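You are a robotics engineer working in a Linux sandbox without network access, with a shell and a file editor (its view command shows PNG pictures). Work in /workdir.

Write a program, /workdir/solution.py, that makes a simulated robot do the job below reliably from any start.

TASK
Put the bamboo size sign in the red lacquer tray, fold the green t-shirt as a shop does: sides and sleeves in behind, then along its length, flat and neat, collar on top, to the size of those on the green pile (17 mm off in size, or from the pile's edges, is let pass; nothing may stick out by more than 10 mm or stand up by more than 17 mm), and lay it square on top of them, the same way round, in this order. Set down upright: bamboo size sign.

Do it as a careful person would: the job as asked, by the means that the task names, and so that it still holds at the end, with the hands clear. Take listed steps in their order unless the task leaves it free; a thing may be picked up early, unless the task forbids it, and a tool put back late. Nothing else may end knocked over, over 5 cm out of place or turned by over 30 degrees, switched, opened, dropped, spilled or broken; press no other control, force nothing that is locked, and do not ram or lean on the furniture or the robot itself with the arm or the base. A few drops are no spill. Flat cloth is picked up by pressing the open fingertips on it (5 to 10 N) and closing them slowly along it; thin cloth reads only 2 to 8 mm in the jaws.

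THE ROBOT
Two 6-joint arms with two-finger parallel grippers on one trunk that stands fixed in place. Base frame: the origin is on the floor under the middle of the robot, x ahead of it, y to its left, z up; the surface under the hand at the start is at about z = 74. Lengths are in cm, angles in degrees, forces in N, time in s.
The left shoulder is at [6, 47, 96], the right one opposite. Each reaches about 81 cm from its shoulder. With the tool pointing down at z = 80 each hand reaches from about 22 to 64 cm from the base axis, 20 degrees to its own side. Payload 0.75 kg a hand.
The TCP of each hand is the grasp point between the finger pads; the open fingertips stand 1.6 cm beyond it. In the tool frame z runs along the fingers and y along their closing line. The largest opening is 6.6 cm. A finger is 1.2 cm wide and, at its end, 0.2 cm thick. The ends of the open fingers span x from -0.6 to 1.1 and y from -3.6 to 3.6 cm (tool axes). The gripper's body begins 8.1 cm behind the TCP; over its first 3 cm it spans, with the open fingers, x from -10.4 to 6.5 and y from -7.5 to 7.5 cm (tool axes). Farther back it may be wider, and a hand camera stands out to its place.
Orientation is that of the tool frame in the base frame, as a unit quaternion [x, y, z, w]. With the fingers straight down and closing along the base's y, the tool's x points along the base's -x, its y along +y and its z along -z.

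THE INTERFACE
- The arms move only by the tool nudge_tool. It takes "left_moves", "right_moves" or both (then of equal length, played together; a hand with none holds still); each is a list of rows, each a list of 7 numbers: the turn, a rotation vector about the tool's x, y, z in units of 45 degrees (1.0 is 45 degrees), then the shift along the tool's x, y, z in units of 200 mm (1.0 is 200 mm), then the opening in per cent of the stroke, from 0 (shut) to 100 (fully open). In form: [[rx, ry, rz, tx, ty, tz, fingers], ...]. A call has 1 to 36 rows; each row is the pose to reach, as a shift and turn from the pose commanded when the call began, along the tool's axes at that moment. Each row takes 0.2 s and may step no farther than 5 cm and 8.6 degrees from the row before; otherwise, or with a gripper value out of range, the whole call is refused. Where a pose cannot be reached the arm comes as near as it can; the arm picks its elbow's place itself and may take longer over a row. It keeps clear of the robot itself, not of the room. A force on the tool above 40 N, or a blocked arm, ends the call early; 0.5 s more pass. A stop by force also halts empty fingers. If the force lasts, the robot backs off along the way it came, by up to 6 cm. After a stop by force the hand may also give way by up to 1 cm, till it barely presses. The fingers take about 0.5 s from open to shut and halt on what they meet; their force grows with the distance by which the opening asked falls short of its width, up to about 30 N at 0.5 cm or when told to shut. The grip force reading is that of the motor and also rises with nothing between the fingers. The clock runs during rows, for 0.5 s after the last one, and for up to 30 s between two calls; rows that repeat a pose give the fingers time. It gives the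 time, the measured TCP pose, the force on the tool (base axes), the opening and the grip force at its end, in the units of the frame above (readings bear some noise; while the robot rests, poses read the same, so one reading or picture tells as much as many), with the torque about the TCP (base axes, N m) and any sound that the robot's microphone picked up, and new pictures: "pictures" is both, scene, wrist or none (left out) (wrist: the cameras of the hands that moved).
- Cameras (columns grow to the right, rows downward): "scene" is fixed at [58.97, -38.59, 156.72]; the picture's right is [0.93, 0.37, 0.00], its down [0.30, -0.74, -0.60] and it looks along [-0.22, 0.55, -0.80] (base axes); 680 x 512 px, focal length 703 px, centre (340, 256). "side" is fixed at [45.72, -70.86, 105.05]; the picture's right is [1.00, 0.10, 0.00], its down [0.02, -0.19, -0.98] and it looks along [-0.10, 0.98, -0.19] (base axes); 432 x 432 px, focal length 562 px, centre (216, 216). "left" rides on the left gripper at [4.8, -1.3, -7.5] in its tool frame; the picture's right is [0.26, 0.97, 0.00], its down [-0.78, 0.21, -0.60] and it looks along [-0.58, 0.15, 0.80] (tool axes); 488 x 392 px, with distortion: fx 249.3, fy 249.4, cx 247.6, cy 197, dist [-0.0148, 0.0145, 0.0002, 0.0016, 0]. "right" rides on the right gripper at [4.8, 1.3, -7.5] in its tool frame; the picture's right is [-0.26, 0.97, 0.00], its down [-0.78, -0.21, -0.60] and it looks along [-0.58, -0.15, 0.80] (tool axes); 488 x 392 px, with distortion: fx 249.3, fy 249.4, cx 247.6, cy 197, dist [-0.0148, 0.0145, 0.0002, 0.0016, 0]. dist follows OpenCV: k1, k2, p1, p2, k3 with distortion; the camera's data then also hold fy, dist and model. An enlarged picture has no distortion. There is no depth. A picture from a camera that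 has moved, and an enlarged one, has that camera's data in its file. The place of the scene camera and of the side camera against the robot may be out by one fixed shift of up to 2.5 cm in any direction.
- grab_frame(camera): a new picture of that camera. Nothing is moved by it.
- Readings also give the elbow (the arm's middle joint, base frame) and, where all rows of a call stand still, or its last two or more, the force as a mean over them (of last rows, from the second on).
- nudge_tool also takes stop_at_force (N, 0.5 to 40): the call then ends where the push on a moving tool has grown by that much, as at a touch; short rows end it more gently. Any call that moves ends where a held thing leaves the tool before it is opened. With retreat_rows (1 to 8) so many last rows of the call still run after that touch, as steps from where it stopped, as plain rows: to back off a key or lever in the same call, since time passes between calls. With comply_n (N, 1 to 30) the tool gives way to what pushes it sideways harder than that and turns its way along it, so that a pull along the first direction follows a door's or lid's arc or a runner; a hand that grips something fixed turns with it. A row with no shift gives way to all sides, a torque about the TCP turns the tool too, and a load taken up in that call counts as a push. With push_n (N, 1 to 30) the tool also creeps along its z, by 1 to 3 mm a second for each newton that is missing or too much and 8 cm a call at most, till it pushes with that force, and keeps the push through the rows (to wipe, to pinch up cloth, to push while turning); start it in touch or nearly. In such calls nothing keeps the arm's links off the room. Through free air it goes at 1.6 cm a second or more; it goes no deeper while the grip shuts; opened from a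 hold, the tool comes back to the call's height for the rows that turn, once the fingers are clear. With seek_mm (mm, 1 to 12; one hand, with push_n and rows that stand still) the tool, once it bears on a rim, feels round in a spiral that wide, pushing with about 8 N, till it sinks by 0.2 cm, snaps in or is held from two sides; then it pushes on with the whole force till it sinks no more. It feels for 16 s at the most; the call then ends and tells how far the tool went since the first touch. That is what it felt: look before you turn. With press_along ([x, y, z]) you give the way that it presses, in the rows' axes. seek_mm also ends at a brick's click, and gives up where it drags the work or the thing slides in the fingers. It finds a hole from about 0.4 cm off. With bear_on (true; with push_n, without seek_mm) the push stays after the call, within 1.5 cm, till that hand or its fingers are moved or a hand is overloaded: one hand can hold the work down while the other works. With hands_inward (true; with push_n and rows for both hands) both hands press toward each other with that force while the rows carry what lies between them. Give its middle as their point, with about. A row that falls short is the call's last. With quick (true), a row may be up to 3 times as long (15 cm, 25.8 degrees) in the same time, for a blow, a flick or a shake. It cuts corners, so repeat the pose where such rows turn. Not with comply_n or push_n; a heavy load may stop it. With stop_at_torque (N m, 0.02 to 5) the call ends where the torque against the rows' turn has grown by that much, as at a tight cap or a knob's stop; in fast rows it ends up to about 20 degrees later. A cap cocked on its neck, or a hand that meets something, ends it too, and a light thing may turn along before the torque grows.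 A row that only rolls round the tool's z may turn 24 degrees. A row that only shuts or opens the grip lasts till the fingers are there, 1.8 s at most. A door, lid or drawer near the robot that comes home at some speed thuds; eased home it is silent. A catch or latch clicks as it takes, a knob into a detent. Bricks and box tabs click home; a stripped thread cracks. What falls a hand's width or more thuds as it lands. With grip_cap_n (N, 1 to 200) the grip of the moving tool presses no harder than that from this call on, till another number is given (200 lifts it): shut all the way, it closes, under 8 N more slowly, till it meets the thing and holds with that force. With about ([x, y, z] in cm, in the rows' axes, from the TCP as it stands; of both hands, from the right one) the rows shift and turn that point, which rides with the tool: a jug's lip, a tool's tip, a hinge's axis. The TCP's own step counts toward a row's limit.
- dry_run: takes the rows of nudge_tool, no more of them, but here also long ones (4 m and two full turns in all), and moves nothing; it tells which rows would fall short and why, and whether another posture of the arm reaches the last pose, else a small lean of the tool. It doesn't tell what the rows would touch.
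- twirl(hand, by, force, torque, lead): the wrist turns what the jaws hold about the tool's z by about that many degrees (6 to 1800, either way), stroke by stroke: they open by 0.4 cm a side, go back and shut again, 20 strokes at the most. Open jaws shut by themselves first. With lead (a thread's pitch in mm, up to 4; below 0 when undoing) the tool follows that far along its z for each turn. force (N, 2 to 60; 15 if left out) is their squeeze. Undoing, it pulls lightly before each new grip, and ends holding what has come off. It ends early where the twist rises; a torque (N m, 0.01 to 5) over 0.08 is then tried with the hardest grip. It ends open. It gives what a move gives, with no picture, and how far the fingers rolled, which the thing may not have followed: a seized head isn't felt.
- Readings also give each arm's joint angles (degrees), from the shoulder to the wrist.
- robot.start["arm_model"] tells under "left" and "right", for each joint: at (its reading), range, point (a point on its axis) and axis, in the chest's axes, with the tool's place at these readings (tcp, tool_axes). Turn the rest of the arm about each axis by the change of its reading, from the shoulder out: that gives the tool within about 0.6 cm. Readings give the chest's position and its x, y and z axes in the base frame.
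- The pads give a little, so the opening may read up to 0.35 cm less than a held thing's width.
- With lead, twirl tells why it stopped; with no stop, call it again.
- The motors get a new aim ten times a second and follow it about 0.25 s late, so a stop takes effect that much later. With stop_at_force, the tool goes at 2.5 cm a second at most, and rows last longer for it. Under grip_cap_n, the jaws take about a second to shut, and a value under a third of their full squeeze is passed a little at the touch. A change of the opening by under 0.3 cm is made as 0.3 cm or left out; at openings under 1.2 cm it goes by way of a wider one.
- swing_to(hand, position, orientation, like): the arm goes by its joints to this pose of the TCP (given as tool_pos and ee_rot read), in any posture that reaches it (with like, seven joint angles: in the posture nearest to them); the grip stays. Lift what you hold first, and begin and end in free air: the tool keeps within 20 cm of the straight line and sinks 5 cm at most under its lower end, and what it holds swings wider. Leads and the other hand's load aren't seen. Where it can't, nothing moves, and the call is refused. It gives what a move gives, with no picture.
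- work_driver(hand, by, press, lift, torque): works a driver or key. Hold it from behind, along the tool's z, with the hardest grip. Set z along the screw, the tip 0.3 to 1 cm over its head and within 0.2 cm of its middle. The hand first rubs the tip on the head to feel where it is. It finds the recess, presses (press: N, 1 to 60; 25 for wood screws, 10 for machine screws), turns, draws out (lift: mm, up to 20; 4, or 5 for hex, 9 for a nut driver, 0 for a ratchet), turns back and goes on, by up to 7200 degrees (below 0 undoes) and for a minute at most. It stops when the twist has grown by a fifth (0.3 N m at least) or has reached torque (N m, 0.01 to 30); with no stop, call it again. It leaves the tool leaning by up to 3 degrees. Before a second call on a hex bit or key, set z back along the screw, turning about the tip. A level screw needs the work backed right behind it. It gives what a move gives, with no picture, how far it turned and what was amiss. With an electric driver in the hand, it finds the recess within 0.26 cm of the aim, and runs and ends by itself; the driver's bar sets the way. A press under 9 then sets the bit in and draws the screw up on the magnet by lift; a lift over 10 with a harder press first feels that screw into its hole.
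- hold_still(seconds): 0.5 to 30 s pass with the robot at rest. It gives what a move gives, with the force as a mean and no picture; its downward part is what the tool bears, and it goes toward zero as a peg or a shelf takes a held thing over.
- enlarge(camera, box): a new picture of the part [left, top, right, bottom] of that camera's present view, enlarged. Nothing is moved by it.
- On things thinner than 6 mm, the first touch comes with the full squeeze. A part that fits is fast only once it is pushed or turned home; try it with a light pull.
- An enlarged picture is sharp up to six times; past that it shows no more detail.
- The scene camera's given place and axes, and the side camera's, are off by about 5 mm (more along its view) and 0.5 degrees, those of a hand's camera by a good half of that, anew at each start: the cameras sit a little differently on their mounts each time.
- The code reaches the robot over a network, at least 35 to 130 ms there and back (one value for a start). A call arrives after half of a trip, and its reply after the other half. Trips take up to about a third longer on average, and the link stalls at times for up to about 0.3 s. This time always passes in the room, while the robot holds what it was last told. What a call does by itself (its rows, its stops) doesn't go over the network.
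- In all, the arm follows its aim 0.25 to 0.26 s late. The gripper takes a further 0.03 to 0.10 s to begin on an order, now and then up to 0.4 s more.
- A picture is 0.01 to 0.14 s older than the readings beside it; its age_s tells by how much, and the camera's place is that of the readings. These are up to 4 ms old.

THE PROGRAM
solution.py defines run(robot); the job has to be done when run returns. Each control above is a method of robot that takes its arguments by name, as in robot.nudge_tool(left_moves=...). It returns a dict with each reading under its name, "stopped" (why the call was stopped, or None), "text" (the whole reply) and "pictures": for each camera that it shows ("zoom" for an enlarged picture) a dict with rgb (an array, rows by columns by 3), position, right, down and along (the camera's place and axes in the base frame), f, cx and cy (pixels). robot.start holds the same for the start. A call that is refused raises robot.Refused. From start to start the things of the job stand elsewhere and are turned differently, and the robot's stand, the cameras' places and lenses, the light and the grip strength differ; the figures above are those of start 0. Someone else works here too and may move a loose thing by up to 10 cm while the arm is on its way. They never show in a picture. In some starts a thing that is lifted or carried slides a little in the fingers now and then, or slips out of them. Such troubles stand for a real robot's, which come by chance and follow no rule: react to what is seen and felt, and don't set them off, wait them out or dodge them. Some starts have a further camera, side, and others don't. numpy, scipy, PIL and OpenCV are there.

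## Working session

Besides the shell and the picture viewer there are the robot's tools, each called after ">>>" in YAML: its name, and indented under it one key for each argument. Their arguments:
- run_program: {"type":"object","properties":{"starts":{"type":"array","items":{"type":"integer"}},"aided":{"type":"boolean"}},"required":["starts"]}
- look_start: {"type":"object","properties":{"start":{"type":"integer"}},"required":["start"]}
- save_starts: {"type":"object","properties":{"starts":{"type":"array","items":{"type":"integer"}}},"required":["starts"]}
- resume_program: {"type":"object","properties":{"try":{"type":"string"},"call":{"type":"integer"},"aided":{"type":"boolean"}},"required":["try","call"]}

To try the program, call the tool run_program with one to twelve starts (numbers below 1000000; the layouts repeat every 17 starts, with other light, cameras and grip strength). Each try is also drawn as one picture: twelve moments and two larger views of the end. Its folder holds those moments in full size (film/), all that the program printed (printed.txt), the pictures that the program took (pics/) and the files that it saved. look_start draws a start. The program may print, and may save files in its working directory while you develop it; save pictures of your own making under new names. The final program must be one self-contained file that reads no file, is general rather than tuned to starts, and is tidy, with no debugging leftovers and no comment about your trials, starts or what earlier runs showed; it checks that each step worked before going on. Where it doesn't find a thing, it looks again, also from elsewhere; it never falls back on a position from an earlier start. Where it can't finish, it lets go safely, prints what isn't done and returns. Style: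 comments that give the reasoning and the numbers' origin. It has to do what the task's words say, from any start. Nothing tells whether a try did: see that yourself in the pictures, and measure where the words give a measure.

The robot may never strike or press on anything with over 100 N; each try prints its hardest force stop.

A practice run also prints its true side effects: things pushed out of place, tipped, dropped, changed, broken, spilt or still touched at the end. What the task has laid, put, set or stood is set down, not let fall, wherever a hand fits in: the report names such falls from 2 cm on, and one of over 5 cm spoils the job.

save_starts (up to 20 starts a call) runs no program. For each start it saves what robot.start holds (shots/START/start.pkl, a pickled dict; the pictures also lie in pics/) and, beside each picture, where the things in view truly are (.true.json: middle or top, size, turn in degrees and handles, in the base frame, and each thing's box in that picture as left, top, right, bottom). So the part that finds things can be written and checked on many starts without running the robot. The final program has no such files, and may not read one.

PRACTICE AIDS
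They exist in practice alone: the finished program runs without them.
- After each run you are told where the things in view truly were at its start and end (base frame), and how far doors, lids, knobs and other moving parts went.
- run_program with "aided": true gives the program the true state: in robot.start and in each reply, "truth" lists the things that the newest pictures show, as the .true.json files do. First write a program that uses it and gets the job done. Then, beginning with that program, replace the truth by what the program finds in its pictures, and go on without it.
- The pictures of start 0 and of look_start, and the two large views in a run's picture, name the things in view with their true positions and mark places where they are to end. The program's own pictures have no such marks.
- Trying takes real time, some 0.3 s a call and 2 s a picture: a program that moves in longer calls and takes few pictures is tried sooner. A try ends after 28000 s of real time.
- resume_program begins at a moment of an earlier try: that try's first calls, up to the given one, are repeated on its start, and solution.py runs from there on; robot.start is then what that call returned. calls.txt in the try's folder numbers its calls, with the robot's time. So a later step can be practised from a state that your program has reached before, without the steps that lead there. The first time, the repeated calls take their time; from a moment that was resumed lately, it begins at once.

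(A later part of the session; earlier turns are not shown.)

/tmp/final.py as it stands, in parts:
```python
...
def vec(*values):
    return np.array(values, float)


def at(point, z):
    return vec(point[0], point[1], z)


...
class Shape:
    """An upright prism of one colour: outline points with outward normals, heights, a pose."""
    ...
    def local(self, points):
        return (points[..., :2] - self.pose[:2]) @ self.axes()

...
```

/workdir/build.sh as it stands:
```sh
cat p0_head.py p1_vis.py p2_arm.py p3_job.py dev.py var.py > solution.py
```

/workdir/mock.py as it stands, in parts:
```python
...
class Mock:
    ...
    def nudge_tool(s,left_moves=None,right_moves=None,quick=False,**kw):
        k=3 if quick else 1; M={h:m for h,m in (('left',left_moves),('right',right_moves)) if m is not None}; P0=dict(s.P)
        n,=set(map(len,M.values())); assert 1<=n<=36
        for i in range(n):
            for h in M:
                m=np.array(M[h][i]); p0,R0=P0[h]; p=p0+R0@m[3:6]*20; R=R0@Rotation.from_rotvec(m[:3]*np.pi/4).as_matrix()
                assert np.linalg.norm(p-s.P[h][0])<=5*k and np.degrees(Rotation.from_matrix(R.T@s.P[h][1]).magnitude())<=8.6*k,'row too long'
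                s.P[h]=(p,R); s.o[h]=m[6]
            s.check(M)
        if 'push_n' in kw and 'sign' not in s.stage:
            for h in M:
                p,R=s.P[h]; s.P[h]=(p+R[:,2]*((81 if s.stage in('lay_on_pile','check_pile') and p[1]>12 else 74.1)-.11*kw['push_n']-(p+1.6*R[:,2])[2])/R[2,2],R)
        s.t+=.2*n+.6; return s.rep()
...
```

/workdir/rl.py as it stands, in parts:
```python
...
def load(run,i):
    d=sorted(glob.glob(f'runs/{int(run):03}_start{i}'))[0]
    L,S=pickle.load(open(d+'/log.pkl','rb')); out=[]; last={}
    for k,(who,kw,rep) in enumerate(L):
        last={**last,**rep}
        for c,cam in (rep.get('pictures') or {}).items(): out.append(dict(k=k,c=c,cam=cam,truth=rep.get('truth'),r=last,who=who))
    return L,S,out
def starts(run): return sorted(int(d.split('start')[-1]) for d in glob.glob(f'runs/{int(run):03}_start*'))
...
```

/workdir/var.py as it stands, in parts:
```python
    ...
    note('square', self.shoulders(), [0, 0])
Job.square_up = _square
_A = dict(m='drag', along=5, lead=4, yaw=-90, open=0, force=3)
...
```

```bash
cd /workdir && sed -i "s/in('lay_on_pile','check_pile')/in('lay_on_pile','square_up')/" mock.py && sed -i "s/^Job.square_up = _square/Job.square_up = _square; _square.__name__ = 'square_up'/" var.py && sh build.sh && python3 mock.py q 0 8 10 832 816 | tail; python3 mock.py v 0 | sed -n '/== fold_first/,/== fold_sec/p;/== square_up/,/== check_pile/p' | cut -c1-170 | head -50
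```

```text
0 sim time 185 {'move_sign l wall': 1.3, 'turn_strip l platform': 1.7, 'fold_in_half l table': 0.9, 'fold_in_half r table': 1.5, 'lay_on_pile hands': 1.7, 'lay_on_pile l pile': 1.0}
8 sim time 186 {'turn_shirt l platform': 1.1, 'turn_shirt r platform': 1.3, 'turn_strip l platform': 1.7, 'fold_in_half l table': 0.9, 'fold_in_half r table': 1.5, 'fetch_pile l platform': 1.7, 'lay_on_pile hands': 1.7, 'lay_on_pile l jump': 1.8, 'lay_on_pile l pile': 1.7}
10 sim time 184 {'fold_in_half l table': 0.9, 'fold_in_half l pile': 0.5, 'fold_in_half r table': 1.5, 'lay_on_pile hands': 1.7, 'lay_on_pile l pile': 0.7}
832 sim time 185 {'fold_in_half l table': 0.9, 'fold_in_half l pile': -0.2, 'fold_in_half r table': 1.5, 'lay_on_pile hands': 1.8, 'lay_on_pile l pile': 0.7}
816 sim time 185 {'move_sign l wall': 1.3, 'turn_strip l platform': 1.7, 'fold_in_half l table': 0.9, 'fold_in_half r table': 1.5, 'lay_on_pile hands': 1.7, 'lay_on_pile l pile': 1.0}
== fold_first_side (after call 33) cpu=1.2
  # part [44.2, -30.38, 88.05] 1.0
  # part [44.13, -30.42, 87.92] 1.0
[34] pinch.hover.travel t=35.2 | l [35.4, 9.0, 83.9] F=[0, 0, 0] w=3.6 g=25 | r [35.4, -26.6, 83.9] F=[-1, 1, 0] w=3.6 g=25
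[35] fold_first_side.pinch.hover t=36.6 | l [35.4, 9.0, 76.9] F=[0, 0, 0] w=3.6 g=25 | r [35.4, -26.6, 76.9] F=[-1, 1, 0] w=3.6 g=25
  # hand error left [-0.22, 0.09, 0.06, -0.11, 0.22, 0.1] [0.0] 328.0
  # hand error right [-0.3, 0.14, 0.07, -0.4, 0.14, 0.06] [0.26] 450.0
[38] pinch.press.shift t=39.6 | l [35.6, 8.9, 74.1] F=[0, 0, 0] w=3.6 g=25 | r [35.7, -26.7, 74.1] F=[-1, 1, 0] w=3.6 g=25
[39] fold_first_side.pinch.shut t=41.2 | l [35.6, 8.9, 74.1] F=[0, 0, 0] w=0.4 g=25 | r [35.7, -26.7, 74.1] F=[-1, 1, 0] w=0.4 g=25
[40] fold_first_side.pinch.shut t=42.0 | l [35.6, 8.9, 74.1] F=[0, 0, 0] w=0.4 g=25 | r [35.7, -26.7, 74.1] F=[-1, 1, 0] w=0.4 g=25
[41] fold_first_side.pinch.shift t=43.2 | l [35.6, 8.9, 75.8] F=[0, 0, 0] w=0.4 g=25 | r [35.7, -26.7, 75.8] F=[-1, 1, 0] w=0.4 g=25
[42] fold_first_side.carry.reach t=46.4 | l [23.5, 11.0, 113.0] F=[0, 0, 0] w=0.4 g=25 | r [23.5, -26.9, 113.0] F=[-1, 1, 0] w=0.4 g=25
[43] fold_first_side.carry.reach t=51.6 | l [61.0, 11.0, 75.5] F=[0, 0, 0] w=0.4 g=25 | r [61.0, -26.9, 75.5] F=[-1, 1, 0] w=0.4 g=25
[44] attempt.fold_first_side t=52.4 | l [61.0, 11.0, 75.5] F=[0, 0, 0] w=2.4000000000000004 g=25 | r [61.0, -26.9, 75.5] F=[-1, 1, 0] w=2.4000000000000004 g=25
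[46] attempt.fold_first_side.reach t=54.0 | l [63.0, 11.0, 83.0] F=[0, 0, 0] w=2.4000000000000004 g=25 | r [63.0, -26.9, 83.0] F=[-1, 1, 0] w=2.4000000000000004 g=25
[47] look.look.travel t=56.2 | l [31.0, 39.0, 116.0] F=[0, 0, 0] w=6.6000000000000005 g=25 | r [40.0, -37.0, 114.0] F=[-1, 1, 0] w=6.6000000000000005 g=25
== fold_second_side (after call 50) cpu=1.5
== square_up (after call 163) cpu=3.0
  # square [9.99, -9.25] [0.25, 2.0]
[164] _square._drag.travel t=164.2 | l [38.2, 26.3, 90.6] F=[0, 0, 0] w=0.4 g=25
[165] attempt._square._drag t=165.4 | l [38.2, 26.3, 83.1] F=[0, 0, 0] w=0.4 g=25
[166] _square._drag.shift t=167.6 | l [38.2, 26.2, 80.7] F=[0, 0, 0] w=0.4 g=25
[168] _square._drag.shift t=169.6 | l [38.2, 28.7, 80.7] F=[0, 0, 0] w=0.4 g=25
  # dragged [2.0] [0.0, 2.5] [2.47, 2.47]
[171] _square._drag.shift t=171.2 | l [38.9, 28.2, 87.7] F=[0, 0, 0] w=0.4 g=25
[172] look.look.travel t=173.0 | l [31.1, 39.1, 116.3] F=[0, 0, 0] w=6.6000000000000005 g=25 | r [40.0, -37.2, 114.4] F=[-1, 1, 0] w=6.6000000000000005 g=25
  # square [9.99, -9.26] [0.24, 2.0]
== check_pile (after call 175) cpu=3.1
```

>>> run_program:
  starts: [717,724,720,818,722,821,823,827,830,832,816,819]
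  aided: true

```text
start 717: the program ran to its end; ended at 251 s after 234 calls; force stops 2, the hardest at 42 N; side effects: ts pile was pushed out of place; ts pile was pushed out of place; picture: runs/023_start717/film.png
truly, at the start (base frame, cm): bamboo size sign middle [33.2, 32.7, 80.9], turned -82.0 degrees; red lacquer tray top [57.6, 32.3, 74.5], turned -81.0 degrees; green t-shirt middle [47.0, -6.0, 74.2], its own corners (two of the hem, then the upper outer ends) [[25.9, 13.2, 74.2], [22.1, -19.9, 74.2], [55.6, -32.3, 74.3], [61.2, 17.8, 74.3]], the middle of its top edge [67.2, -8.2, 74.2], 100% lying open; folded green t-shirt middle [33.5, 33.0, 77.1], turned -86.0 degrees; folded green t-shirt middle [34.8, 32.5, 75.0], turned -89.0 degrees; tea towel middle [37.4, 58.1, 75.4], its own corners [[40.0, 56.5, 74.1], [45.5, 52.7, 74.1], [32.6, 50.9, 74.1], [26.9, 67.8, 74.7]], 37% lying open; lacquer tray middle [57.6, 32.3, 74.6], turned -81.0 degrees
truly, at the end (base frame, cm): bamboo size sign middle [57.8, 32.8, 77.2], turned -84.0 degrees; red lacquer tray top [57.6, 32.3, 74.5], turned -81.0 degrees; green t-shirt middle [38.4, 28.5, 77.4], its own corners (two of the hem, then the upper outer ends) [[29.3, 38.9, 74.2], [36.2, 26.0, 74.4], [43.6, 27.6, 74.2], [33.0, 29.6, 81.3]], the middle of its top edge [47.1, 27.4, 76.9], 25% lying open
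Not done: lay the t-shirt square on the pile; the t-shirt doesn't lie square on the pile.
Trying again: a hand has met something.
Trying again: a hand has met something.
Trying again: the green pile can't be made out.

start 724: the program ran to its end; ended at 249 s after 217 calls; force stops 0; side effects: none; picture: runs/023_start724/film.png
truly, at the start (base frame, cm): bamboo size sign middle [37.9, 29.6, 80.9], turned -79.0 degrees; red lacquer tray top [62.3, 30.3, 74.5], turned -81.0 degrees; green t-shirt middle [51.0, -12.2, 74.2], its own corners (two of the hem, then the upper outer ends) [[30.7, 7.8, 74.2], [25.6, -25.1, 74.2], [58.4, -38.8, 74.2], [66.2, 11.0, 74.3]], the middle of its top edge [71.1, -15.3, 74.2], 100% lying open; folded green t-shirt middle [38.1, 29.9, 77.1], turned -83.0 degrees; folded green t-shirt middle [39.5, 29.7, 75.0], turned -86.0 degrees; lacquer tray middle [62.3, 30.3, 74.6], turned -81.0 degrees; tea towel middle [42.4, 53.1, 75.4], its own corners [[45.0, 51.5, 74.1], [50.5, 47.7, 74.1], [37.6, 45.9, 74.1], [31.9, 62.8, 74.7]], 37% lying open
truly, at the end (base frame, cm): bamboo size sign middle [62.5, 30.4, 77.2], turned -82.0 degrees; red lacquer tray top [62.3, 30.3, 74.5], turned -81.0 degrees; green t-shirt middle [36.8, 28.7, 79.3], its own corners (two of the hem, then the upper outer ends) [[46.6, 32.5, 79.1], [46.8, 23.1, 78.8], [38.0, 34.4, 79.1], [44.5, 24.8, 79.4]], the middle of its top edge [48.3, 29.5, 78.3], 28% lying open; folded green t-shirt middle [38.0, 29.7, 77.1], turned -82.0 degrees; folded green t-shirt middle [39.5, 30.1, 75.0], turned -84.0 degrees

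start 720: the program ran to its end; ended at 215 s after 197 calls; force stops 0; side effects: none; picture: runs/023_start720/film.png
truly, at the start (base frame, cm): bamboo size sign middle [33.4, 32.3, 80.9], turned -81.0 degrees; red lacquer tray top [58.5, 34.1, 74.5], turned -100.0 degrees; green t-shirt middle [47.4, -5.6, 74.2], its own corners (two of the hem, then the upper outer ends) [[25.5, 12.8, 74.2], [23.1, -20.4, 74.2], [57.0, -31.5, 74.3], [60.5, 18.7, 74.3]], the middle of its top edge [67.6, -7.0, 74.2], 100% lying open; folded green t-shirt middle [33.7, 32.6, 77.1], turned -85.0 degrees; folded green t-shirt middle [35.0, 32.2, 75.0], turned -87.0 degrees; tea towel middle [37.4, 58.1, 75.4], its own corners [[40.0, 56.5, 74.1], [45.5, 52.7, 74.1], [32.6, 50.9, 74.1], [26.9, 67.8, 74.7]], 37% lying open; lacquer tray middle [58.5, 34.1, 74.6], turned -100.0 degrees
truly, at the end (base frame, cm): bamboo size sign middle [59.2, 34.0, 77.2], turned -98.0 degrees; red lacquer tray top [58.5, 34.1, 74.5], turned -100.0 degrees; green t-shirt middle [33.0, 32.6, 79.1], its own corners (two of the hem, then the upper outer ends) [[43.3, 38.8, 78.3], [42.9, 27.6, 79.0], [34.3, 36.9, 79.0], [39.5, 29.7, 79.0]], the middle of its top edge [44.2, 33.5, 78.3], 29% lying open; folded green t-shirt middle [33.9, 32.3, 77.1], turned -86.0 degrees; folded green t-shirt middle [35.3, 32.7, 75.0], turned -86.0 degrees

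start 818: the program ran to its end; ended at 237 s after 208 calls; force stops 0; side effects: none; picture: runs/023_start818/film.png
truly, at the start (base frame, cm): bamboo size sign middle [33.1, 32.9, 80.9], turned -81.0 degrees; red lacquer tray top [63.3, 33.7, 74.5], turned -67.0 degrees; green t-shirt middle [47.5, -6.2, 74.2], its own corners (two of the hem, then the upper outer ends) [[24.6, 10.7, 74.2], [24.2, -22.6, 74.2], [58.7, -31.6, 74.3], [59.2, 18.9, 74.2]], the middle of its top edge [67.8, -6.5, 74.2], 100% lying open; folded green t-shirt middle [33.4, 33.3, 77.1], turned -85.0 degrees; folded green t-shirt middle [34.8, 32.9, 75.0], turned -87.0 degrees; tea towel middle [37.4, 58.1, 75.4], its own corners [[40.0, 56.5, 74.1], [45.5, 52.7, 74.1], [32.6, 50.9, 74.1], [26.9, 67.8, 74.7]], 37% lying open; lacquer tray middle [63.3, 33.7, 74.6], turned -67.0 degrees
truly, at the end (base frame, cm): bamboo size sign middle [64.1, 33.2, 77.2], turned -64.0 degrees; red lacquer tray top [63.3, 33.7, 74.5], turned -67.0 degrees; green t-shirt middle [30.9, 35.1, 79.2], its own corners (two of the hem, then the upper outer ends) [[39.0, 44.5, 78.3], [40.9, 31.6, 78.7], [32.2, 41.2, 79.1], [38.7, 32.2, 79.5]], the middle of its top edge [43.0, 35.6, 78.3], 30% lying open; folded green t-shirt middle [32.5, 34.3, 77.1], turned -81.0 degrees; folded green t-shirt middle [34.2, 35.0, 75.0], turned -83.0 degrees

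start 722: the program ran to its end; ended at 218 s after 209 calls; force stops 0; side effects: none; picture: runs/023_start722/film.png
truly, at the start (base frame, cm): bamboo size sign middle [28.7, 32.2, 80.9], turned -86.0 degrees; red lacquer tray top [55.6, 29.4, 74.5], turned -85.0 degrees; green t-shirt middle [41.5, -6.7, 74.2], its own corners (two of the hem, then the upper outer ends) [[18.7, 10.4, 74.2], [18.0, -22.9, 74.2], [52.5, -32.2, 74.3], [53.5, 18.3, 74.3]], the middle of its top edge [61.8, -7.1, 74.2], 100% lying open; folded green t-shirt middle [29.1, 32.6, 77.1], turned -90.0 degrees; folded green t-shirt middle [30.1, 31.7, 75.0], turned -92.0 degrees; lacquer tray middle [55.6, 29.4, 74.6], turned -85.0 degrees; tea towel middle [32.4, 58.1, 75.4], its own corners [[35.0, 56.5, 74.1], [40.5, 52.7, 74.1], [27.6, 50.9, 74.1], [21.9, 67.8, 74.7]], 37% lying open
truly, at the end (base frame, cm): bamboo size sign middle [56.4, 29.5, 77.2], turned -83.0 degrees; red lacquer tray top [55.6, 29.4, 74.5], turned -85.0 degrees; green t-shirt middle [29.0, 31.5, 79.3], its own corners (two of the hem, then the upper outer ends) [[37.6, 34.1, 79.4], [38.6, 25.9, 78.7], [31.0, 37.9, 79.1], [34.9, 26.0, 79.7]], the middle of its top edge [40.5, 29.3, 78.3], 27% lying open; folded green t-shirt middle [30.8, 32.1, 77.1], turned -89.0 degrees; folded green t-shirt middle [32.0, 32.1, 75.0], turned -89.0 degrees

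start 821: the program ran to its end; ended at 218 s after 197 calls; force stops 0; side effects: none; picture: runs/023_start821/film.png
truly, at the start (base frame, cm): bamboo size sign middle [32.7, 32.5, 80.9], turned -82.0 degrees; red lacquer tray top [59.1, 37.2, 74.5], turned -91.0 degrees; green t-shirt middle [48.6, -7.7, 74.2], its own corners (two of the hem, then the upper outer ends) [[27.1, 11.1, 74.2], [24.0, -22.1, 74.2], [57.7, -33.8, 74.3], [62.4, 16.4, 74.3]], the middle of its top edge [68.8, -9.5, 74.2], 100% lying open; folded green t-shirt middle [33.0, 32.9, 77.1], turned -86.0 degrees; folded green t-shirt middle [34.4, 32.4, 75.0], turned -88.0 degrees; lacquer tray middle [59.1, 37.2, 74.6], turned -91.0 degrees; tea towel middle [37.4, 58.1, 75.4], its own corners [[40.0, 56.5, 74.1], [45.5, 52.7, 74.1], [32.6, 50.9, 74.1], [26.9, 67.8, 74.7]], 37% lying open
truly, at the end (base frame, cm): bamboo size sign middle [59.6, 36.8, 77.2], turned -92.0 degrees; red lacquer tray top [59.1, 37.2, 74.5], turned -91.0 degrees; green t-shirt middle [31.1, 32.2, 79.2], its own corners (two of the hem, then the upper outer ends) [[40.6, 37.8, 78.4], [40.3, 28.2, 78.6], [33.6, 37.3, 79.0], [38.3, 28.8, 79.5]], the middle of its top edge [42.6, 32.9, 78.3], 28% lying open; folded green t-shirt middle [33.5, 32.7, 77.1], turned -88.0 degrees; folded green t-shirt middle [35.1, 33.0, 75.0], turned -88.0 degrees

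start 823: the program ran to its end; ended at 240 s after 216 calls; force stops 0; side effects: none; picture: runs/023_start823/film.png
truly, at the start (base frame, cm): bamboo size sign middle [33.0, 31.4, 80.9], turned -90.0 degrees; red lacquer tray top [62.0, 36.7, 74.5], turned -90.0 degrees; green t-shirt middle [45.7, -7.1, 74.2], its own corners (two of the hem, then the upper outer ends) [[25.3, 12.9, 74.2], [20.3, -20.0, 74.2], [53.2, -33.8, 74.3], [60.9, 16.1, 74.3]], the middle of its top edge [65.8, -10.2, 74.2], 100% lying open; folded green t-shirt middle [33.3, 31.7, 77.1], turned -94.0 degrees; folded green t-shirt middle [34.3, 30.4, 75.0], turned -97.0 degrees; lacquer tray middle [62.0, 36.7, 74.6], turned -90.0 degrees; tea towel middle [37.4, 58.1, 75.4], its own corners [[40.0, 56.5, 74.1], [45.5, 52.7, 74.1], [32.6, 50.9, 74.1], [26.9, 67.8, 74.7]], 37% lying open
truly, at the end (base frame, cm): bamboo size sign middle [60.8, 36.7, 77.2], turned -93.0 degrees; red lacquer tray top [62.0, 36.7, 74.5], turned -90.0 degrees; green t-shirt middle [33.7, 31.9, 79.2], its own corners (two of the hem, then the upper outer ends) [[45.5, 35.4, 78.7], [41.8, 24.9, 78.9], [37.1, 36.0, 79.0], [39.2, 27.3, 79.3]], the middle of its top edge [44.6, 29.2, 78.3], 30% lying open; folded green t-shirt middle [34.2, 31.0, 77.1], turned -99.0 degrees; folded green t-shirt middle [35.3, 30.0, 75.0], turned -101.0 degrees

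start 827: the program ran to its end; ended at 258 s after 216 calls; force stops 0; side effects: none; picture: runs/023_start827/film.png
truly, at the start (base frame, cm): bamboo size sign middle [32.4, 30.2, 80.9], turned -88.0 degrees; red lacquer tray top [60.3, 30.7, 74.5], turned -63.0 degrees; green t-shirt middle [47.9, -5.9, 74.2], its own corners (two of the hem, then the upper outer ends) [[25.9, 12.2, 74.2], [23.7, -21.1, 74.2], [57.7, -31.9, 74.3], [61.0, 18.5, 74.3]], the middle of its top edge [68.2, -7.2, 74.2], 100% lying open; folded green t-shirt middle [32.7, 30.5, 77.1], turned -92.0 degrees; folded green t-shirt middle [33.7, 29.5, 75.0], turned -94.0 degrees; tea towel middle [37.4, 58.1, 75.4], its own corners [[40.0, 56.5, 74.1], [45.5, 52.7, 74.1], [32.6, 50.9, 74.1], [26.9, 67.8, 74.7]], 37% lying open; lacquer tray middle [60.3, 30.7, 74.6], turned -63.0 degrees
truly, at the end (base frame, cm): bamboo size sign middle [60.9, 30.3, 77.2], turned -62.0 degrees; red lacquer tray top [60.3, 30.7, 74.5], turned -63.0 degrees; green t-shirt middle [31.4, 30.2, 79.3], its own corners (two of the hem, then the upper outer ends) [[41.0, 33.6, 78.6], [40.0, 26.5, 78.7], [34.5, 36.0, 79.2], [38.1, 25.5, 79.6]], the middle of its top edge [43.3, 29.7, 78.3], 27% lying open; folded green t-shirt middle [33.0, 30.1, 77.1], turned -93.0 degrees; folded green t-shirt middle [34.1, 29.7, 75.0], turned -93.0 degrees
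Trying again: the jaws haven't got it.

start 830: the program ran to its end; ended at 215 s after 185 calls; force stops 0; side effects: none; picture: runs/023_start830/film.png
truly, at the start (base frame, cm): bamboo size sign middle [32.4, 29.8, 80.9], turned -86.0 degrees; red lacquer tray top [60.6, 32.0, 74.5], turned -56.0 degrees; green t-shirt middle [45.6, -6.8, 74.2], its own corners (two of the hem, then the upper outer ends) [[25.0, 12.9, 74.2], [20.4, -20.0, 74.2], [53.5, -33.4, 74.3], [60.5, 16.6, 74.3]], the middle of its top edge [65.7, -9.6, 74.2], 100% lying open; folded green t-shirt middle [32.7, 30.1, 77.1], turned -89.0 degrees; folded green t-shirt middle [33.8, 29.3, 75.0], turned -92.0 degrees; lacquer tray middle [60.6, 32.0, 74.6], turned -56.0 degrees; tea towel middle [37.4, 58.1, 75.4], its own corners [[40.0, 56.5, 74.1], [45.5, 52.7, 74.1], [32.6, 50.9, 74.1], [26.9, 67.8, 74.7]], 37% lying open
truly, at the end (base frame, cm): bamboo size sign middle [61.1, 32.1, 77.2], turned -57.0 degrees; red lacquer tray top [60.6, 32.0, 74.5], turned -56.0 degrees; green t-shirt middle [31.1, 29.7, 79.3], its own corners (two of the hem, then the upper outer ends) [[41.8, 31.9, 78.7], [40.7, 26.2, 78.8], [34.5, 35.1, 79.1], [35.7, 24.4, 79.5]], the middle of its top edge [42.4, 28.9, 78.4], 27% lying open; folded green t-shirt middle [33.1, 29.8, 77.1], turned -91.0 degrees; folded green t-shirt middle [34.5, 29.9, 75.0], turned -91.0 degrees

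start 832: the program ran to its end; ended at 231 s after 209 calls; force stops 0; side effects: none; picture: runs/023_start832/film.png
truly, at the start (base frame, cm): bamboo size sign middle [38.4, 31.2, 80.9], turned -90.0 degrees; red lacquer tray top [65.3, 29.7, 74.5], turned -93.0 degrees; green t-shirt middle [50.4, -12.1, 74.2], its own corners (two of the hem, then the upper outer ends) [[29.4, 7.2, 74.2], [25.5, -25.9, 74.2], [58.8, -38.5, 74.3], [64.7, 11.6, 74.3]], the middle of its top edge [70.6, -14.4, 74.2], 100% lying open; folded green t-shirt middle [38.7, 31.5, 77.1], turned -94.0 degrees; folded green t-shirt middle [39.7, 30.2, 75.0], turned -96.0 degrees; tea towel middle [42.4, 53.1, 75.4], its own corners [[45.0, 51.5, 74.1], [50.5, 47.7, 74.1], [37.6, 45.9, 74.1], [31.9, 62.8, 74.7]], 37% lying open; lacquer tray middle [65.3, 29.7, 74.6], turned -93.0 degrees
truly, at the end (base frame, cm): bamboo size sign middle [65.6, 29.4, 77.2], turned -76.0 degrees; red lacquer tray top [65.3, 29.7, 74.5], turned -93.0 degrees; green t-shirt middle [37.0, 31.8, 79.3], its own corners (two of the hem, then the upper outer ends) [[48.2, 34.7, 79.1], [46.0, 26.4, 79.0], [39.2, 36.9, 79.2], [43.3, 28.0, 79.3]], the middle of its top edge [48.2, 30.3, 78.3], 28% lying open; folded green t-shirt middle [38.6, 31.4, 77.1], turned -97.0 degrees; folded green t-shirt middle [39.9, 30.6, 75.0], turned -97.0 degrees

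start 816: the program ran to its end; ended at 232 s after 205 calls; force stops 0; side effects: none; picture: runs/023_start816/film.png
truly, at the start (base frame, cm): bamboo size sign middle [33.2, 31.3, 80.9], turned -83.0 degrees; red lacquer tray top [64.4, 30.9, 74.5], turned -81.0 degrees; green t-shirt middle [44.7, -6.5, 74.2], its own corners (two of the hem, then the upper outer ends) [[21.9, 10.6, 74.2], [21.2, -22.7, 74.2], [55.7, -32.0, 74.3], [56.7, 18.5, 74.3]], the middle of its top edge [65.0, -6.9, 74.2], 100% lying open; folded green t-shirt middle [33.5, 31.7, 77.1], turned -87.0 degrees; folded green t-shirt middle [34.7, 31.1, 75.0], turned -90.0 degrees; lacquer tray middle [64.4, 30.9, 74.6], turned -81.0 degrees; tea towel middle [37.4, 58.1, 75.4], its own corners [[40.0, 56.5, 74.1], [45.5, 52.7, 74.1], [32.6, 50.9, 74.1], [26.9, 67.8, 74.7]], 37% lying open
truly, at the end (base frame, cm): bamboo size sign middle [64.9, 31.4, 77.2], turned -68.0 degrees; red lacquer tray top [64.4, 30.9, 74.5], turned -81.0 degrees; green t-shirt middle [31.1, 30.8, 79.4], its own corners (two of the hem, then the upper outer ends) [[41.5, 35.1, 78.3], [40.2, 26.1, 79.0], [32.1, 37.1, 79.6], [38.0, 25.1, 80.1]], the middle of its top edge [42.7, 29.2, 78.3], 26% lying open; folded green t-shirt middle [33.3, 31.5, 77.1], turned -86.0 degrees; folded green t-shirt middle [35.1, 31.1, 75.0], turned -89.0 degrees

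start 819: the program ran to its end; ended at 202 s after 195 calls; force stops 0; side effects: none; picture: runs/023_start819/film.png
truly, at the start (base frame, cm): bamboo size sign middle [33.2, 32.7, 80.9], turned -82.0 degrees; red lacquer tray top [57.6, 32.3, 74.5], turned -81.0 degrees; green t-shirt middle [47.0, -6.0, 74.2], its own corners (two of the hem, then the upper outer ends) [[25.9, 13.2, 74.2], [22.1, -19.9, 74.2], [55.6, -32.3, 74.3], [61.2, 17.8, 74.3]], the middle of its top edge [67.2, -8.2, 74.2], 100% lying open; folded green t-shirt middle [33.5, 33.0, 77.1], turned -86.0 degrees; folded green t-shirt middle [34.8, 32.5, 75.0], turned -89.0 degrees; lacquer tray middle [57.6, 32.3, 74.6], turned -81.0 degrees; tea towel middle [37.4, 58.1, 75.4], its own corners [[40.0, 56.5, 74.1], [45.5, 52.7, 74.1], [32.6, 50.9, 74.1], [26.9, 67.8, 74.7]], 37% lying open
truly, at the end (base frame, cm): bamboo size sign middle [57.5, 32.6, 77.2], turned -84.0 degrees; red lacquer tray top [57.6, 32.3, 74.5], turned -81.0 degrees; green t-shirt middle [32.6, 31.4, 79.3], its own corners (two of the hem, then the upper outer ends) [[43.0, 35.5, 79.4], [42.7, 25.9, 79.0], [34.9, 36.5, 79.6], [38.1, 27.0, 79.5]], the middle of its top edge [43.8, 30.3, 78.3], 27% lying open; folded green t-shirt middle [34.2, 32.5, 77.1], turned -91.0 degrees; folded green t-shirt middle [35.4, 31.7, 75.0], turned -92.0 degrees
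```

```bash
cd /workdir && cp p3_job.py old/p3_job_023.py && cp var.py old/var_023.py && cat > t55.py <<'EOF'
from rl import *
import re
np.set_printoptions(suppress=True,linewidth=250,precision=1)
run=int(sys.argv[1])
for i in starts(run):
    L,S,P=load(run,i); K={s[0]:s for s in S}; txt=open(f'runs/{run:03}_start{i}/log.txt').read()
    if 'square_up' not in K: continue
    N=lambda n:[l[4+len(n):] for l in txt.split('\n') if l.startswith('  # '+n)]
    def T(k,n='green t-shirt'): return [t for p in P if p['k']<=k for t in p['truth'] or [] if t['name']==n and (n[0]=='g' or t['centre'][2]>76)][-1]
    fr=lambda p:Shape('green',np.zeros((1,2)),0,[0],at(p['centre'],p['yaw']+90))
    print(i,txt.split('\n')[0]); sq=N('square')+['']*9; dr=N('dragged')+['']*9
    for j,p in enumerate([p for p in P if p['k']>=K['square_up'][1] and p['c']=='scene' and 'look' in p['who']]):
        t=T(p['k']); p0=fr(T(p['k'],'folded green t-shirt')); c=p0.local(np.array(t['corners'])); FL,NL,NR,FR=c[np.argsort(np.arctan2(*(c-c.mean(0)).T[::-1])%(2*np.pi))]
        print(f"   fy {(FL[1]+FR[1])/2:5.1f} w {FL[1]-FR[1]:.1f} ny {(NL[1]+NR[1])/2:4.1f} Nx {NL[0]:.1f} {NR[0]:.1f} neck {p0.local(vec(*t['neck']))} top {t['top_z']-78.2:.1f} pile {p0.pose}",sq[j],dr[j])
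EOF
python3 t55.py 23; sed -n '/== fetch_pile/,/== square_up/p' runs/023_start717/log.txt | cut -c1-260 | head -50
```

```text
717 {'m': 'drag', 'along': 5, 'lead': 4, 'yaw': -90, 'open': 0, 'force': 3, 'sign': 1}
   fy  -1.0 w 22.2 ny  1.0 Nx -10.9 -11.9 neck [11.3 -0.5] top 3.3 pile [33.  21.9 -6. ]  [10.88, -11.49] [-0.94, 0.84]  [0.84] [0.08, 0.88] [1.36, 0.66]
   fy  19.3 w 10.3 ny 13.5 Nx -11.2 -3.4 neck [-7.4 16.9] top 37.5 pile [33.  21.9 -6. ]  [11.01, -11.45] [-0.79, 2.0]  [2.0] [-0.09, 1.09] [1.19, 0.58]
   fy  18.3 w 13.7 ny 15.1 Nx -18.6 -13.3 neck [ 2.  21.7] top 6.2 pile [ 30.8  12.5 -43. ]  [17.22, 5.38] [19.38, -17.44]  [-17.44] [0.18, -16.83] [1.3, -0.12]
   fy  18.3 w 13.7 ny 15.1 Nx -18.6 -13.3 neck [ 2.  21.7] top 6.2 pile [ 30.8  12.5 -43. ]  [16.23, -16.88] [0.0, 0.0] 
   fy  18.6 w 13.7 ny 15.4 Nx -19.0 -13.9 neck [ 1.8 22. ] top 6.2 pile [ 30.8  12.5 -43. ]  
   fy  18.6 w 13.7 ny 15.4 Nx -19.0 -13.9 neck [ 1.8 22. ] top 6.2 pile [ 30.8  12.5 -43. ]  
   fy  18.6 w 13.7 ny 15.4 Nx -19.0 -13.9 neck [ 1.8 22. ] top 6.2 pile [ 30.8  12.5 -43. ]  
720 {'m': 'drag', 'along': 5, 'lead': 4, 'yaw': -90, 'open': 0, 'force': 3, 'sign': 1}
   fy   1.4 w 19.4 ny -0.1 Nx -9.9 -10.5 neck [10.3  0.5] top 3.2 pile [33.4 21.6 -2. ]  [11.97, -8.89] [2.3, -2.07]  [-2.07] [0.36, -1.44] [1.32, 0.41]
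   fy   1.2 w 19.4 ny -0.1 Nx -9.9 -10.6 neck [10.3  0.2] top 3.2 pile [33.4 21.6 -2. ]  [11.18, -9.52] [1.05, -0.95]  [-0.95] [0.12, -0.68] [1.03, 0.43]
   fy   1.4 w 19.3 ny  0.1 Nx -9.9 -10.6 neck [10.4  0.5] top 3.2 pile [33.9 32.3  4. ]  [10.91, -9.64] [0.71, 2.0] 
722 {'m': 'drag', 'along': 4.5, 'lead': 4, 'yaw': -90, 'open': 4, 'force': 3, 'sign': 1}
   fy  -1.9 w 17.5 ny -0.3 Nx -10.4 -12.0 neck [ 9.6 -3.9] top 3.6 pile [30.4 22.2  2. ]  [10.08, -11.63] [-1.76, 1.58]  [1.58] [-0.24, 0.97] [1.47, 0.65]
   fy  -1.6 w 18.2 ny -0.3 Nx -10.5 -11.9 neck [ 9.5 -3.3] top 3.6 pile [30.4 22.2  2. ]  [10.14, -11.06] [-1.2, 1.08]  [1.08] [-0.22, 0.51] [1.28, 0.6]
   fy  -1.2 w 18.1 ny -0.3 Nx -10.5 -11.9 neck [ 9.6 -2.9] top 3.6 pile [30.4 22.2  2. ]  [10.11, -10.85] [-1.05, 0.94]  [0.94] [-0.13, 0.32] [1.13, 0.62]
   fy  -1.2 w 18.0 ny -0.3 Nx -10.7 -12.0 neck [ 9.6 -3. ] top 3.6 pile [30.8 32.1  1. ]  [10.08, -10.5] [0.0, 0.0] 
724 {'m': 'drag', 'along': 5, 'lead': 4, 'yaw': -90, 'open': 0, 'force': 3, 'sign': -1}
   fy  -1.8 w 18.6 ny -0.3 Nx -9.4 -11.8 neck [10.  -3.1] top 3.6 pile [37.4 22.6  0. ]  [9.78, -10.09] [-0.67, -2.0]  [-2.0] [0.16, -1.61] [0.82, 0.68]
   fy  -1.5 w 18.4 ny -0.3 Nx -9.7 -11.7 neck [10.1 -2.2] top 3.5 pile [37.4 22.6  0. ]  [9.76, -11.25] [-1.7, 1.53]  [1.53] [-0.26, 0.57] [1.12, 0.59]
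   fy  -0.9 w 18.3 ny -0.6 Nx -9.8 -11.1 neck [10.2 -1.6] top 3.4 pile [37.4 22.6  0. ]  [9.79, -10.67] [-1.18, 1.06]  [1.06] [-0.05, 0.4] [0.93, 0.58]
   fy  -0.9 w 18.4 ny -0.6 Nx -9.9 -11.1 neck [10.2 -1.6] top 3.4 pile [38.  29.7  8. ]  [9.77, -10.11] [0.0, 0.0] 
816 {'m': 'push', 'sign': 1}
   fy  -1.0 w 15.2 ny  0.1 Nx -11.1 -13.0 neck [ 9.2 -3. ] top 3.7 pile [33.1 22.   3. ]  [10.06, -10.62] [-0.89, 0.81] 
   fy  -1.1 w 15.3 ny  0.1 Nx -11.1 -13.0 neck [ 9.2 -3. ] top 3.7 pile [33.1 22.   3. ]  [10.71, -9.13] [0.98, -0.88] 
   fy  -1.1 w 15.3 ny  0.1 Nx -11.1 -13.0 neck [ 9.2 -3. ] top 3.7 pile [33.1 22.   3. ]  [10.73, -9.14] [0.99, -0.89] 
   fy  -1.0 w 15.2 ny -0.1 Nx -11.2 -13.0 neck [ 9.2 -3. ] top 3.7 pile [33.3 31.5  4. ]  [10.77, -9.12] [0.0, 0.0] 
818 {'m': 'drag', 'along': 5, 'lead': 4, 'yaw': -90, 'open': 0, 'force': 1, 'sign': -1}
   fy   0.7 w 19.1 ny -0.4 Nx -11.5 -11.4 neck [10.5 -0.9] top 3.2 pile [33.5 21.7 -1. ]  [11.63, -9.72] [1.27, -1.14]  [-1.14] [-0.04, -0.87] [2.01, 1.21]
   fy   0.7 w 19.2 ny -0.4 Nx -11.4 -11.4 neck [10.5 -1.1] top 3.2 pile [33.5 21.7 -1. ]  [11.53, -9.78] [1.13, -1.02]  [-1.02] [-0.21, -0.93] [1.9, 1.13]
   fy   0.6 w 19.3 ny -0.4 Nx -11.4 -11.4 neck [10.5 -1.1] top 3.2 pile [33.5 21.7 -1. ]  [11.53, -9.89] [1.03, -0.93]  [-0.93] [-0.16, -0.68] [2.0, 1.23]
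   fy   1.4 w 19.2 ny  0.6 Nx -11.4 -11.5 neck [10.6 -0.4] top 3.1 pile [32.5 34.3  9. ]  [11.51, -9.86] [0.0, 0.0] 
819 {'m': 'push', 'sign': -1}
   fy  -0.9 w 19.9 ny -1.2 Nx -11.0 -11.6 neck [ 9.6 -1.8] top 3.2 pile [33.1 22.7 -5. ]  [9.88, -10.68] [-1.11, 1.0] 
   fy  -2.1 w 17.8 ny -1.2 Nx -10.9 -11.7 neck [ 9.6 -2. ] top 3.8 pile [33.1 22.8 -5. ]  [10.47, -9.86] [0.13, -2.0] 
   fy  -1.9 w 18.0 ny -1.1 Nx -10.9 -11.7 neck [ 9.6 -2. ] top 3.7 pile [34.2 32.5 -1. ]  [10.35, -9.79] [0.1, -2.0] 
821 {'m': 'drag', 'along': 4.5, 'lead': 4, 'yaw': -90, 'open': 4, 'force': 3, 'sign': -1}
   fy  -1.0 w 19.0 ny -0.8 Nx -11.5 -12.1 neck [ 9.2 -1.4] top 3.3 pile [33.2 22.1 -1. ]  [10.27, -9.65] [0.14, -2.0]  [-2.0] [-0.0, -1.69] [0.99, 0.91]
   fy   0.1 w 19.0 ny -0.7 Nx -11.9 -12.0 neck [ 9.1 -0.2] top 3.4 pile [33.2 22.1 -1. ]  [9.95, -10.84] [-1.18, 1.06]  [1.06] [-0.07, 0.89] [1.42, 0.71]
   fy   0.3 w 19.0 ny -0.8 Nx -12.1 -11.9 neck [ 9.1 -0.1] top 3.4 pile [33.5 32.7  2. ]  [10.0, -10.19] [-0.57, -2.0] 
823 {'m': 'drag', 'along': 4.5, 'lead': 4, 'yaw': -90, 'open': 4, 'force': 3, 'sign': 1}
   fy   2.0 w 20.1 ny  1.5 Nx -10.5 -10.3 neck [10.4  1.5] top 3.3 pile [32.2 20.9 -7. ]  [10.81, -9.7] [0.57, 2.0]  [2.0] [0.03, 1.38] [1.35, 0.79]
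   fy   1.0 w 19.8 ny  1.2 Nx -10.0 -10.5 neck [10.5 -0.2] top 3.1 pile [32.2 20.9 -7. ]  [12.51, -8.78] [2.86, -2.58]  [-2.58] [0.18, -1.98] [0.98, 1.04]
   fy   0.9 w 19.9 ny  1.2 Nx -10.0 -10.5 neck [10.6 -0.1] top 3.1 pile [32.2 20.9 -7. ]  [10.99, -9.6] [0.81, -0.73]  [-0.73] [0.06, -0.28] [1.14, 0.99]
   fy   1.0 w 19.8 ny  1.3 Nx -10.0 -10.5 neck [10.6 -0.2] top 3.1 pile [34.2 31.  -9. ]  [11.0, -9.6] [0.0, 0.0] 
827 {'m': 'drag', 'along': 4.5, 'lead': 1.5, 'yaw': 0, 'open': 6.6, 'force': 3, 'sign': 1}
   fy   1.0 w 18.6 ny -1.1 Nx -11.6 -11.0 neck [10.1  0.5] top 3.1 pile [32.6 21.7 -2. ]  [10.76, -8.87] [1.25, -1.13]  [-1.13] [0.12, -0.77] [1.42, 0.98]
   fy   0.8 w 18.5 ny -1.0 Nx -11.5 -11.1 neck [10.2  0.2] top 3.2 pile [32.6 21.7 -2. ]  [10.6, -8.97] [1.02, -0.92]  [-0.92] [0.04, -0.47] [1.3, 0.98]
   fy   0.8 w 18.6 ny -1.0 Nx -11.3 -11.0 neck [10.3  0.1] top 3.1 pile [33.  30.1 -3. ]  [10.34, -9.14] [0.64, 2.0] 
830 {'m': 'drag', 'along': 4.5, 'lead': 1.5, 'yaw': 0, 'open': 6.6, 'force': 3, 'sign': -1}
   fy  -0.3 w 18.6 ny -0.2 Nx -10.8 -12.1 neck [ 9.2 -0.8] top 3.2 pile [32.7 21.6 -1. ]  [10.35, -9.62] [0.24, -2.0]  [-2.0] [0.23, -1.36] [1.12, 0.74]
   fy  -0.1 w 18.5 ny  0.1 Nx -10.8 -12.2 neck [ 9.3 -0.7] top 3.2 pile [33.1 29.8 -1. ]  [10.26, -10.23] [-0.37, -2.0] 
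832 {'m': 'drag', 'along': 4.5, 'lead': 1.5, 'yaw': 0, 'open': 6.6, 'force': 1, 'sign': 1}
   fy   1.1 w 18.9 ny -0.1 Nx -11.0 -11.1 neck [9.5 0.2] top 3.7 pile [36.8 21.4 -5. ]  [9.88, -9.94] [-0.45, 2.0]  [2.0] [-0.42, 1.9] [1.88, 0.83]
   fy   0.9 w 19.1 ny -0.1 Nx -11.0 -11.2 neck [9.5 0.1] top 3.6 pile [36.8 21.4 -5. ]  [11.01, -8.86] [1.48, -1.34]  [-1.34] [-0.37, -1.44] [2.35, 1.47]
   fy   0.7 w 19.1 ny -0.2 Nx -11.0 -11.3 neck [9.6 0. ] top 3.5 pile [36.8 21.4 -5. ]  [10.93, -9.04] [1.25, -1.12]  [-1.12] [-0.03, -1.0] [1.83, 1.26]
   fy   0.8 w 19.1 ny -0.2 Nx -11.1 -11.2 neck [9.7 0.1] top 3.5 pile [38.6 31.4 -7. ]  [10.87, -9.15] [0.0, 0.0] 
== fetch_pile (after call 119) cpu=3.3
  # pile [0.81, 0.4, 0.87] [33.14, 33.15, 4.62] [34.61, 32.87, 3.36]
[120] fetch_pile.push_pile.travel t=143.6 | l [35.1, 44.4, 87.2] F=[1, -1, 1] w=6.6 g=0
[121] attempt.fetch_pile.push_pile t=144.9 | l [35.3, 44.2, 77.0] F=[2, 0, 2] w=6.6 g=0
[122] attempt.fetch_pile.push_pile t=148.9 | l [33.9, 30.7, 75.2] F=[-5, 4, 5] w=6.6 g=0
[123] attempt.fetch_pile.push_pile t=150.3 | l [33.1, 33.0, 86.7] F=[-2, 0, -4] w=6.6 g=0
[124] push_pile.look.travel t=152.1 | l [32.0, 38.3, 115.6] F=[-4, 3, -5] w=6.6 g=0 | r [40.2, -37.2, 114.0] F=[-1, 0, -1] w=6.6 g=0
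  # pile [0.74, 0.42, 0.9] [32.88, 21.97, -5.89] [34.31, 21.35, -6.01]
== lay_on_pile (after call 127) cpu=3.6
  # packet [48.75, -3.49, 171.13] [9.1, 9.89] [9.01, 9.59] [0.15, -0.19] [22.36, 0.53]
  # length [23.56, 23.72]
[128] lay_on_pile.hover.travel t=154.7 | l [27.2, 30.0, 89.3] F=[2, 0, 2] w=6.6 g=0 | r [23.3, 14.6, 89.4] F=[-4, -12, 0] w=6.6 g=0
[129] attempt.lay_on_pile.hover t=156.0 | l [27.2, 29.8, 82.0] F=[2, -1, 3] w=6.6 g=0 | r [23.9, 15.1, 82.8] F=[0, 2, 2] w=6.6 g=0
  # hand error left [-0.15, -0.1, -0.17, 1.14, -0.74, -4.41] [0.33] 277.0
  # hand error right [0.46, -1.79, 0.05, -1.48, 0.56, 0.59] [0.32] 320.0
[132] clamp.hover.travel t=157.9 | l [49.8, 3.8, 85.2] F=[-11, 10, -1] w=6.6 g=0 | r [46.0, -10.9, 85.6] F=[-6, -4, -1] w=6.6 g=0
[133] clamp_far_end.clamp.hover t=159.3 | l [50.1, 3.5, 78.7] F=[1, 0, 3] w=6.6 g=0 | r [46.4, -10.6, 79.6] F=[0, 0, 2] w=6.6 g=0
  # hand error left [0.41, 0.21, -0.13, 0.89, -1.57, -2.57] [0.11] 143.0
  # hand error right [0.36, -0.13, -0.03, 0.19, 0.96, 0.46] [0.42] 235.0
[136] clamp.press.shift t=162.0 | l [48.8, 3.9, 75.2] F=[-6, 7, 9] w=6.6 g=0 | r [45.9, -10.3, 74.8] F=[-6, -5, 4] w=6.59 g=0
[137] clamp_far_end.clamp.shut t=164.3 | l [45.8, 3.5, 75.4] F=[4, -1, 9] w=0.7 g=9 | r [42.8, -8.7, 73.8] F=[3, -1, 6] w=0.72 g=10
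[138] clamp_far_end.clamp.shut t=165.1 | l [45.8, 3.5, 75.4] F=[5, -1, 10] w=0.7 g=9 | r [42.8, -8.7, 73.8] F=[4, 0, 5] w=0.72 g=10
  # grips [3.67, -6.76] [4.67, 6.17]
[141] lay_on_pile.carry.reach t=169.2 | l [47.5, 3.3, 98.6] F=[-2, 0, -4] w=0.62 g=7 | r [44.4, -10.4, 101.2] F=[-7, -4, -4] w=0.64 g=7
[142] lay_on_pile.carry.reach t=173.0 | l [48.4, 27.5, 96.6] F=[5, -1, 0] w=0.62 g=7 | r [45.5, 14.4, 96.9] F=[-4, -10, 0] w=0.62 g=6
  # lag [-0.8, 0.37, 1.04] [-0.04, 0.48, 0.77]
[143] lay_on_pile.carry.reach t=174.0 | l [47.2, 28.0, 94.1] F=[6, -3, -1] w=0.62 g=7 | r [45.1, 14.6, 93.9] F=[-6, -12, -1] w=0.62 g=7
  # lag [-0.76, 0.28, 1.1] [0.01, 0.68, 1.01]
[146] lay_on_pile.carry.reach t=177.5 | l [31.4, 29.5, 86.4] F=[2, 0, 3] w=0.62 g=7 | r [29.1, 16.5, 86.2] F=[-3, -8, 0] w=0.62 g=6
  # lag [-1.01, 0.51, 0.43] [-0.05, 0.56, 0.53]
[147] lay_on_pile.carry.reach t=178.7 | l [30.4, 29.7, 82.2] F=[1, 0, 2] w=0.62 g=7 | r [28.1, 16.6, 82.6] F=[0, 2, 3] w=0.62 g=7
  # lag [-1.17, 0.54, 0.25] [-0.06, 0.6, -0.1]
[150] lay_on_pile.carry.reach t=180.7 | l [25.6, 30.1, 79.9] F=[-4, 1, 3] w=0.65 g=7 | r [23.7, 17.0, 79.8] F=[-4, -11, 3] w=0.62 g=7
[155] attempt.lay_on_pile.let_go t=182.0 | l [25.6, 30.1, 79.9] F=[0, -1, 2] w=3.06 g=0 | r [23.6, 17.0, 79.7] F=[-6, -12, 2] w=3.02 g=0
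[157] lay_on_pile.let_go.shift t=183.0 | l [22.8, 30.5, 80.5] F=[5, -2, -2] w=3.06 g=0 | r [20.7, 17.2, 80.3] F=[6, 14, -3] w=3.03 g=0
[158] lay_on_pile.let_go.shift t=184.2 | l [22.4, 30.9, 87.0] F=[-1, 1, -4] w=3.06 g=0 | r [21.2, 17.1, 86.6] F=[0, 0, -4] w=3.03 g=0
[161] attempt.lay_on_pile.reach t=185.4 | l [25.4, 29.9, 83.3] F=[-4, 2, 0] w=3.06 g=0 | r [22.7, 16.7, 82.7] F=[2, 9, -1] w=3.03 g=0
[162] attempt.lay_on_pile.shift t=187.6 | l [26.2, 29.3, 79.6] F=[1, -1, 4] w=1.95 g=0 | r [23.1, 17.5, 79.3] F=[-5, -14, 6] w=2.02 g=0
[163] attempt.lay_on_pile.shift t=189.2 | l [26.0, 29.6, 85.6] F=[-1, 1, -4] w=1.95 g=0 | r [22.9, 17.3, 83.6] F=[0, 0, -5] w=2.04 g=0
[166] lay_on_pile.look.shift t=190.5 | l [25.9, 40.7, 97.5] F=[-1, 0, -3] w=1.95 g=0 | r [23.3, 7.4, 97.4] F=[3, 9, 2] w=2.04 g=0
[167] lay_on_pile.look.travel t=193.0 | l [31.5, 39.0, 116.0] F=[-5, 2, -5] w=6.6 g=0 | r [40.3, -37.5, 114.1] F=[2, 1, -1] w=6.6 g=0
== square_up (after call 171) cpu=4.5
```

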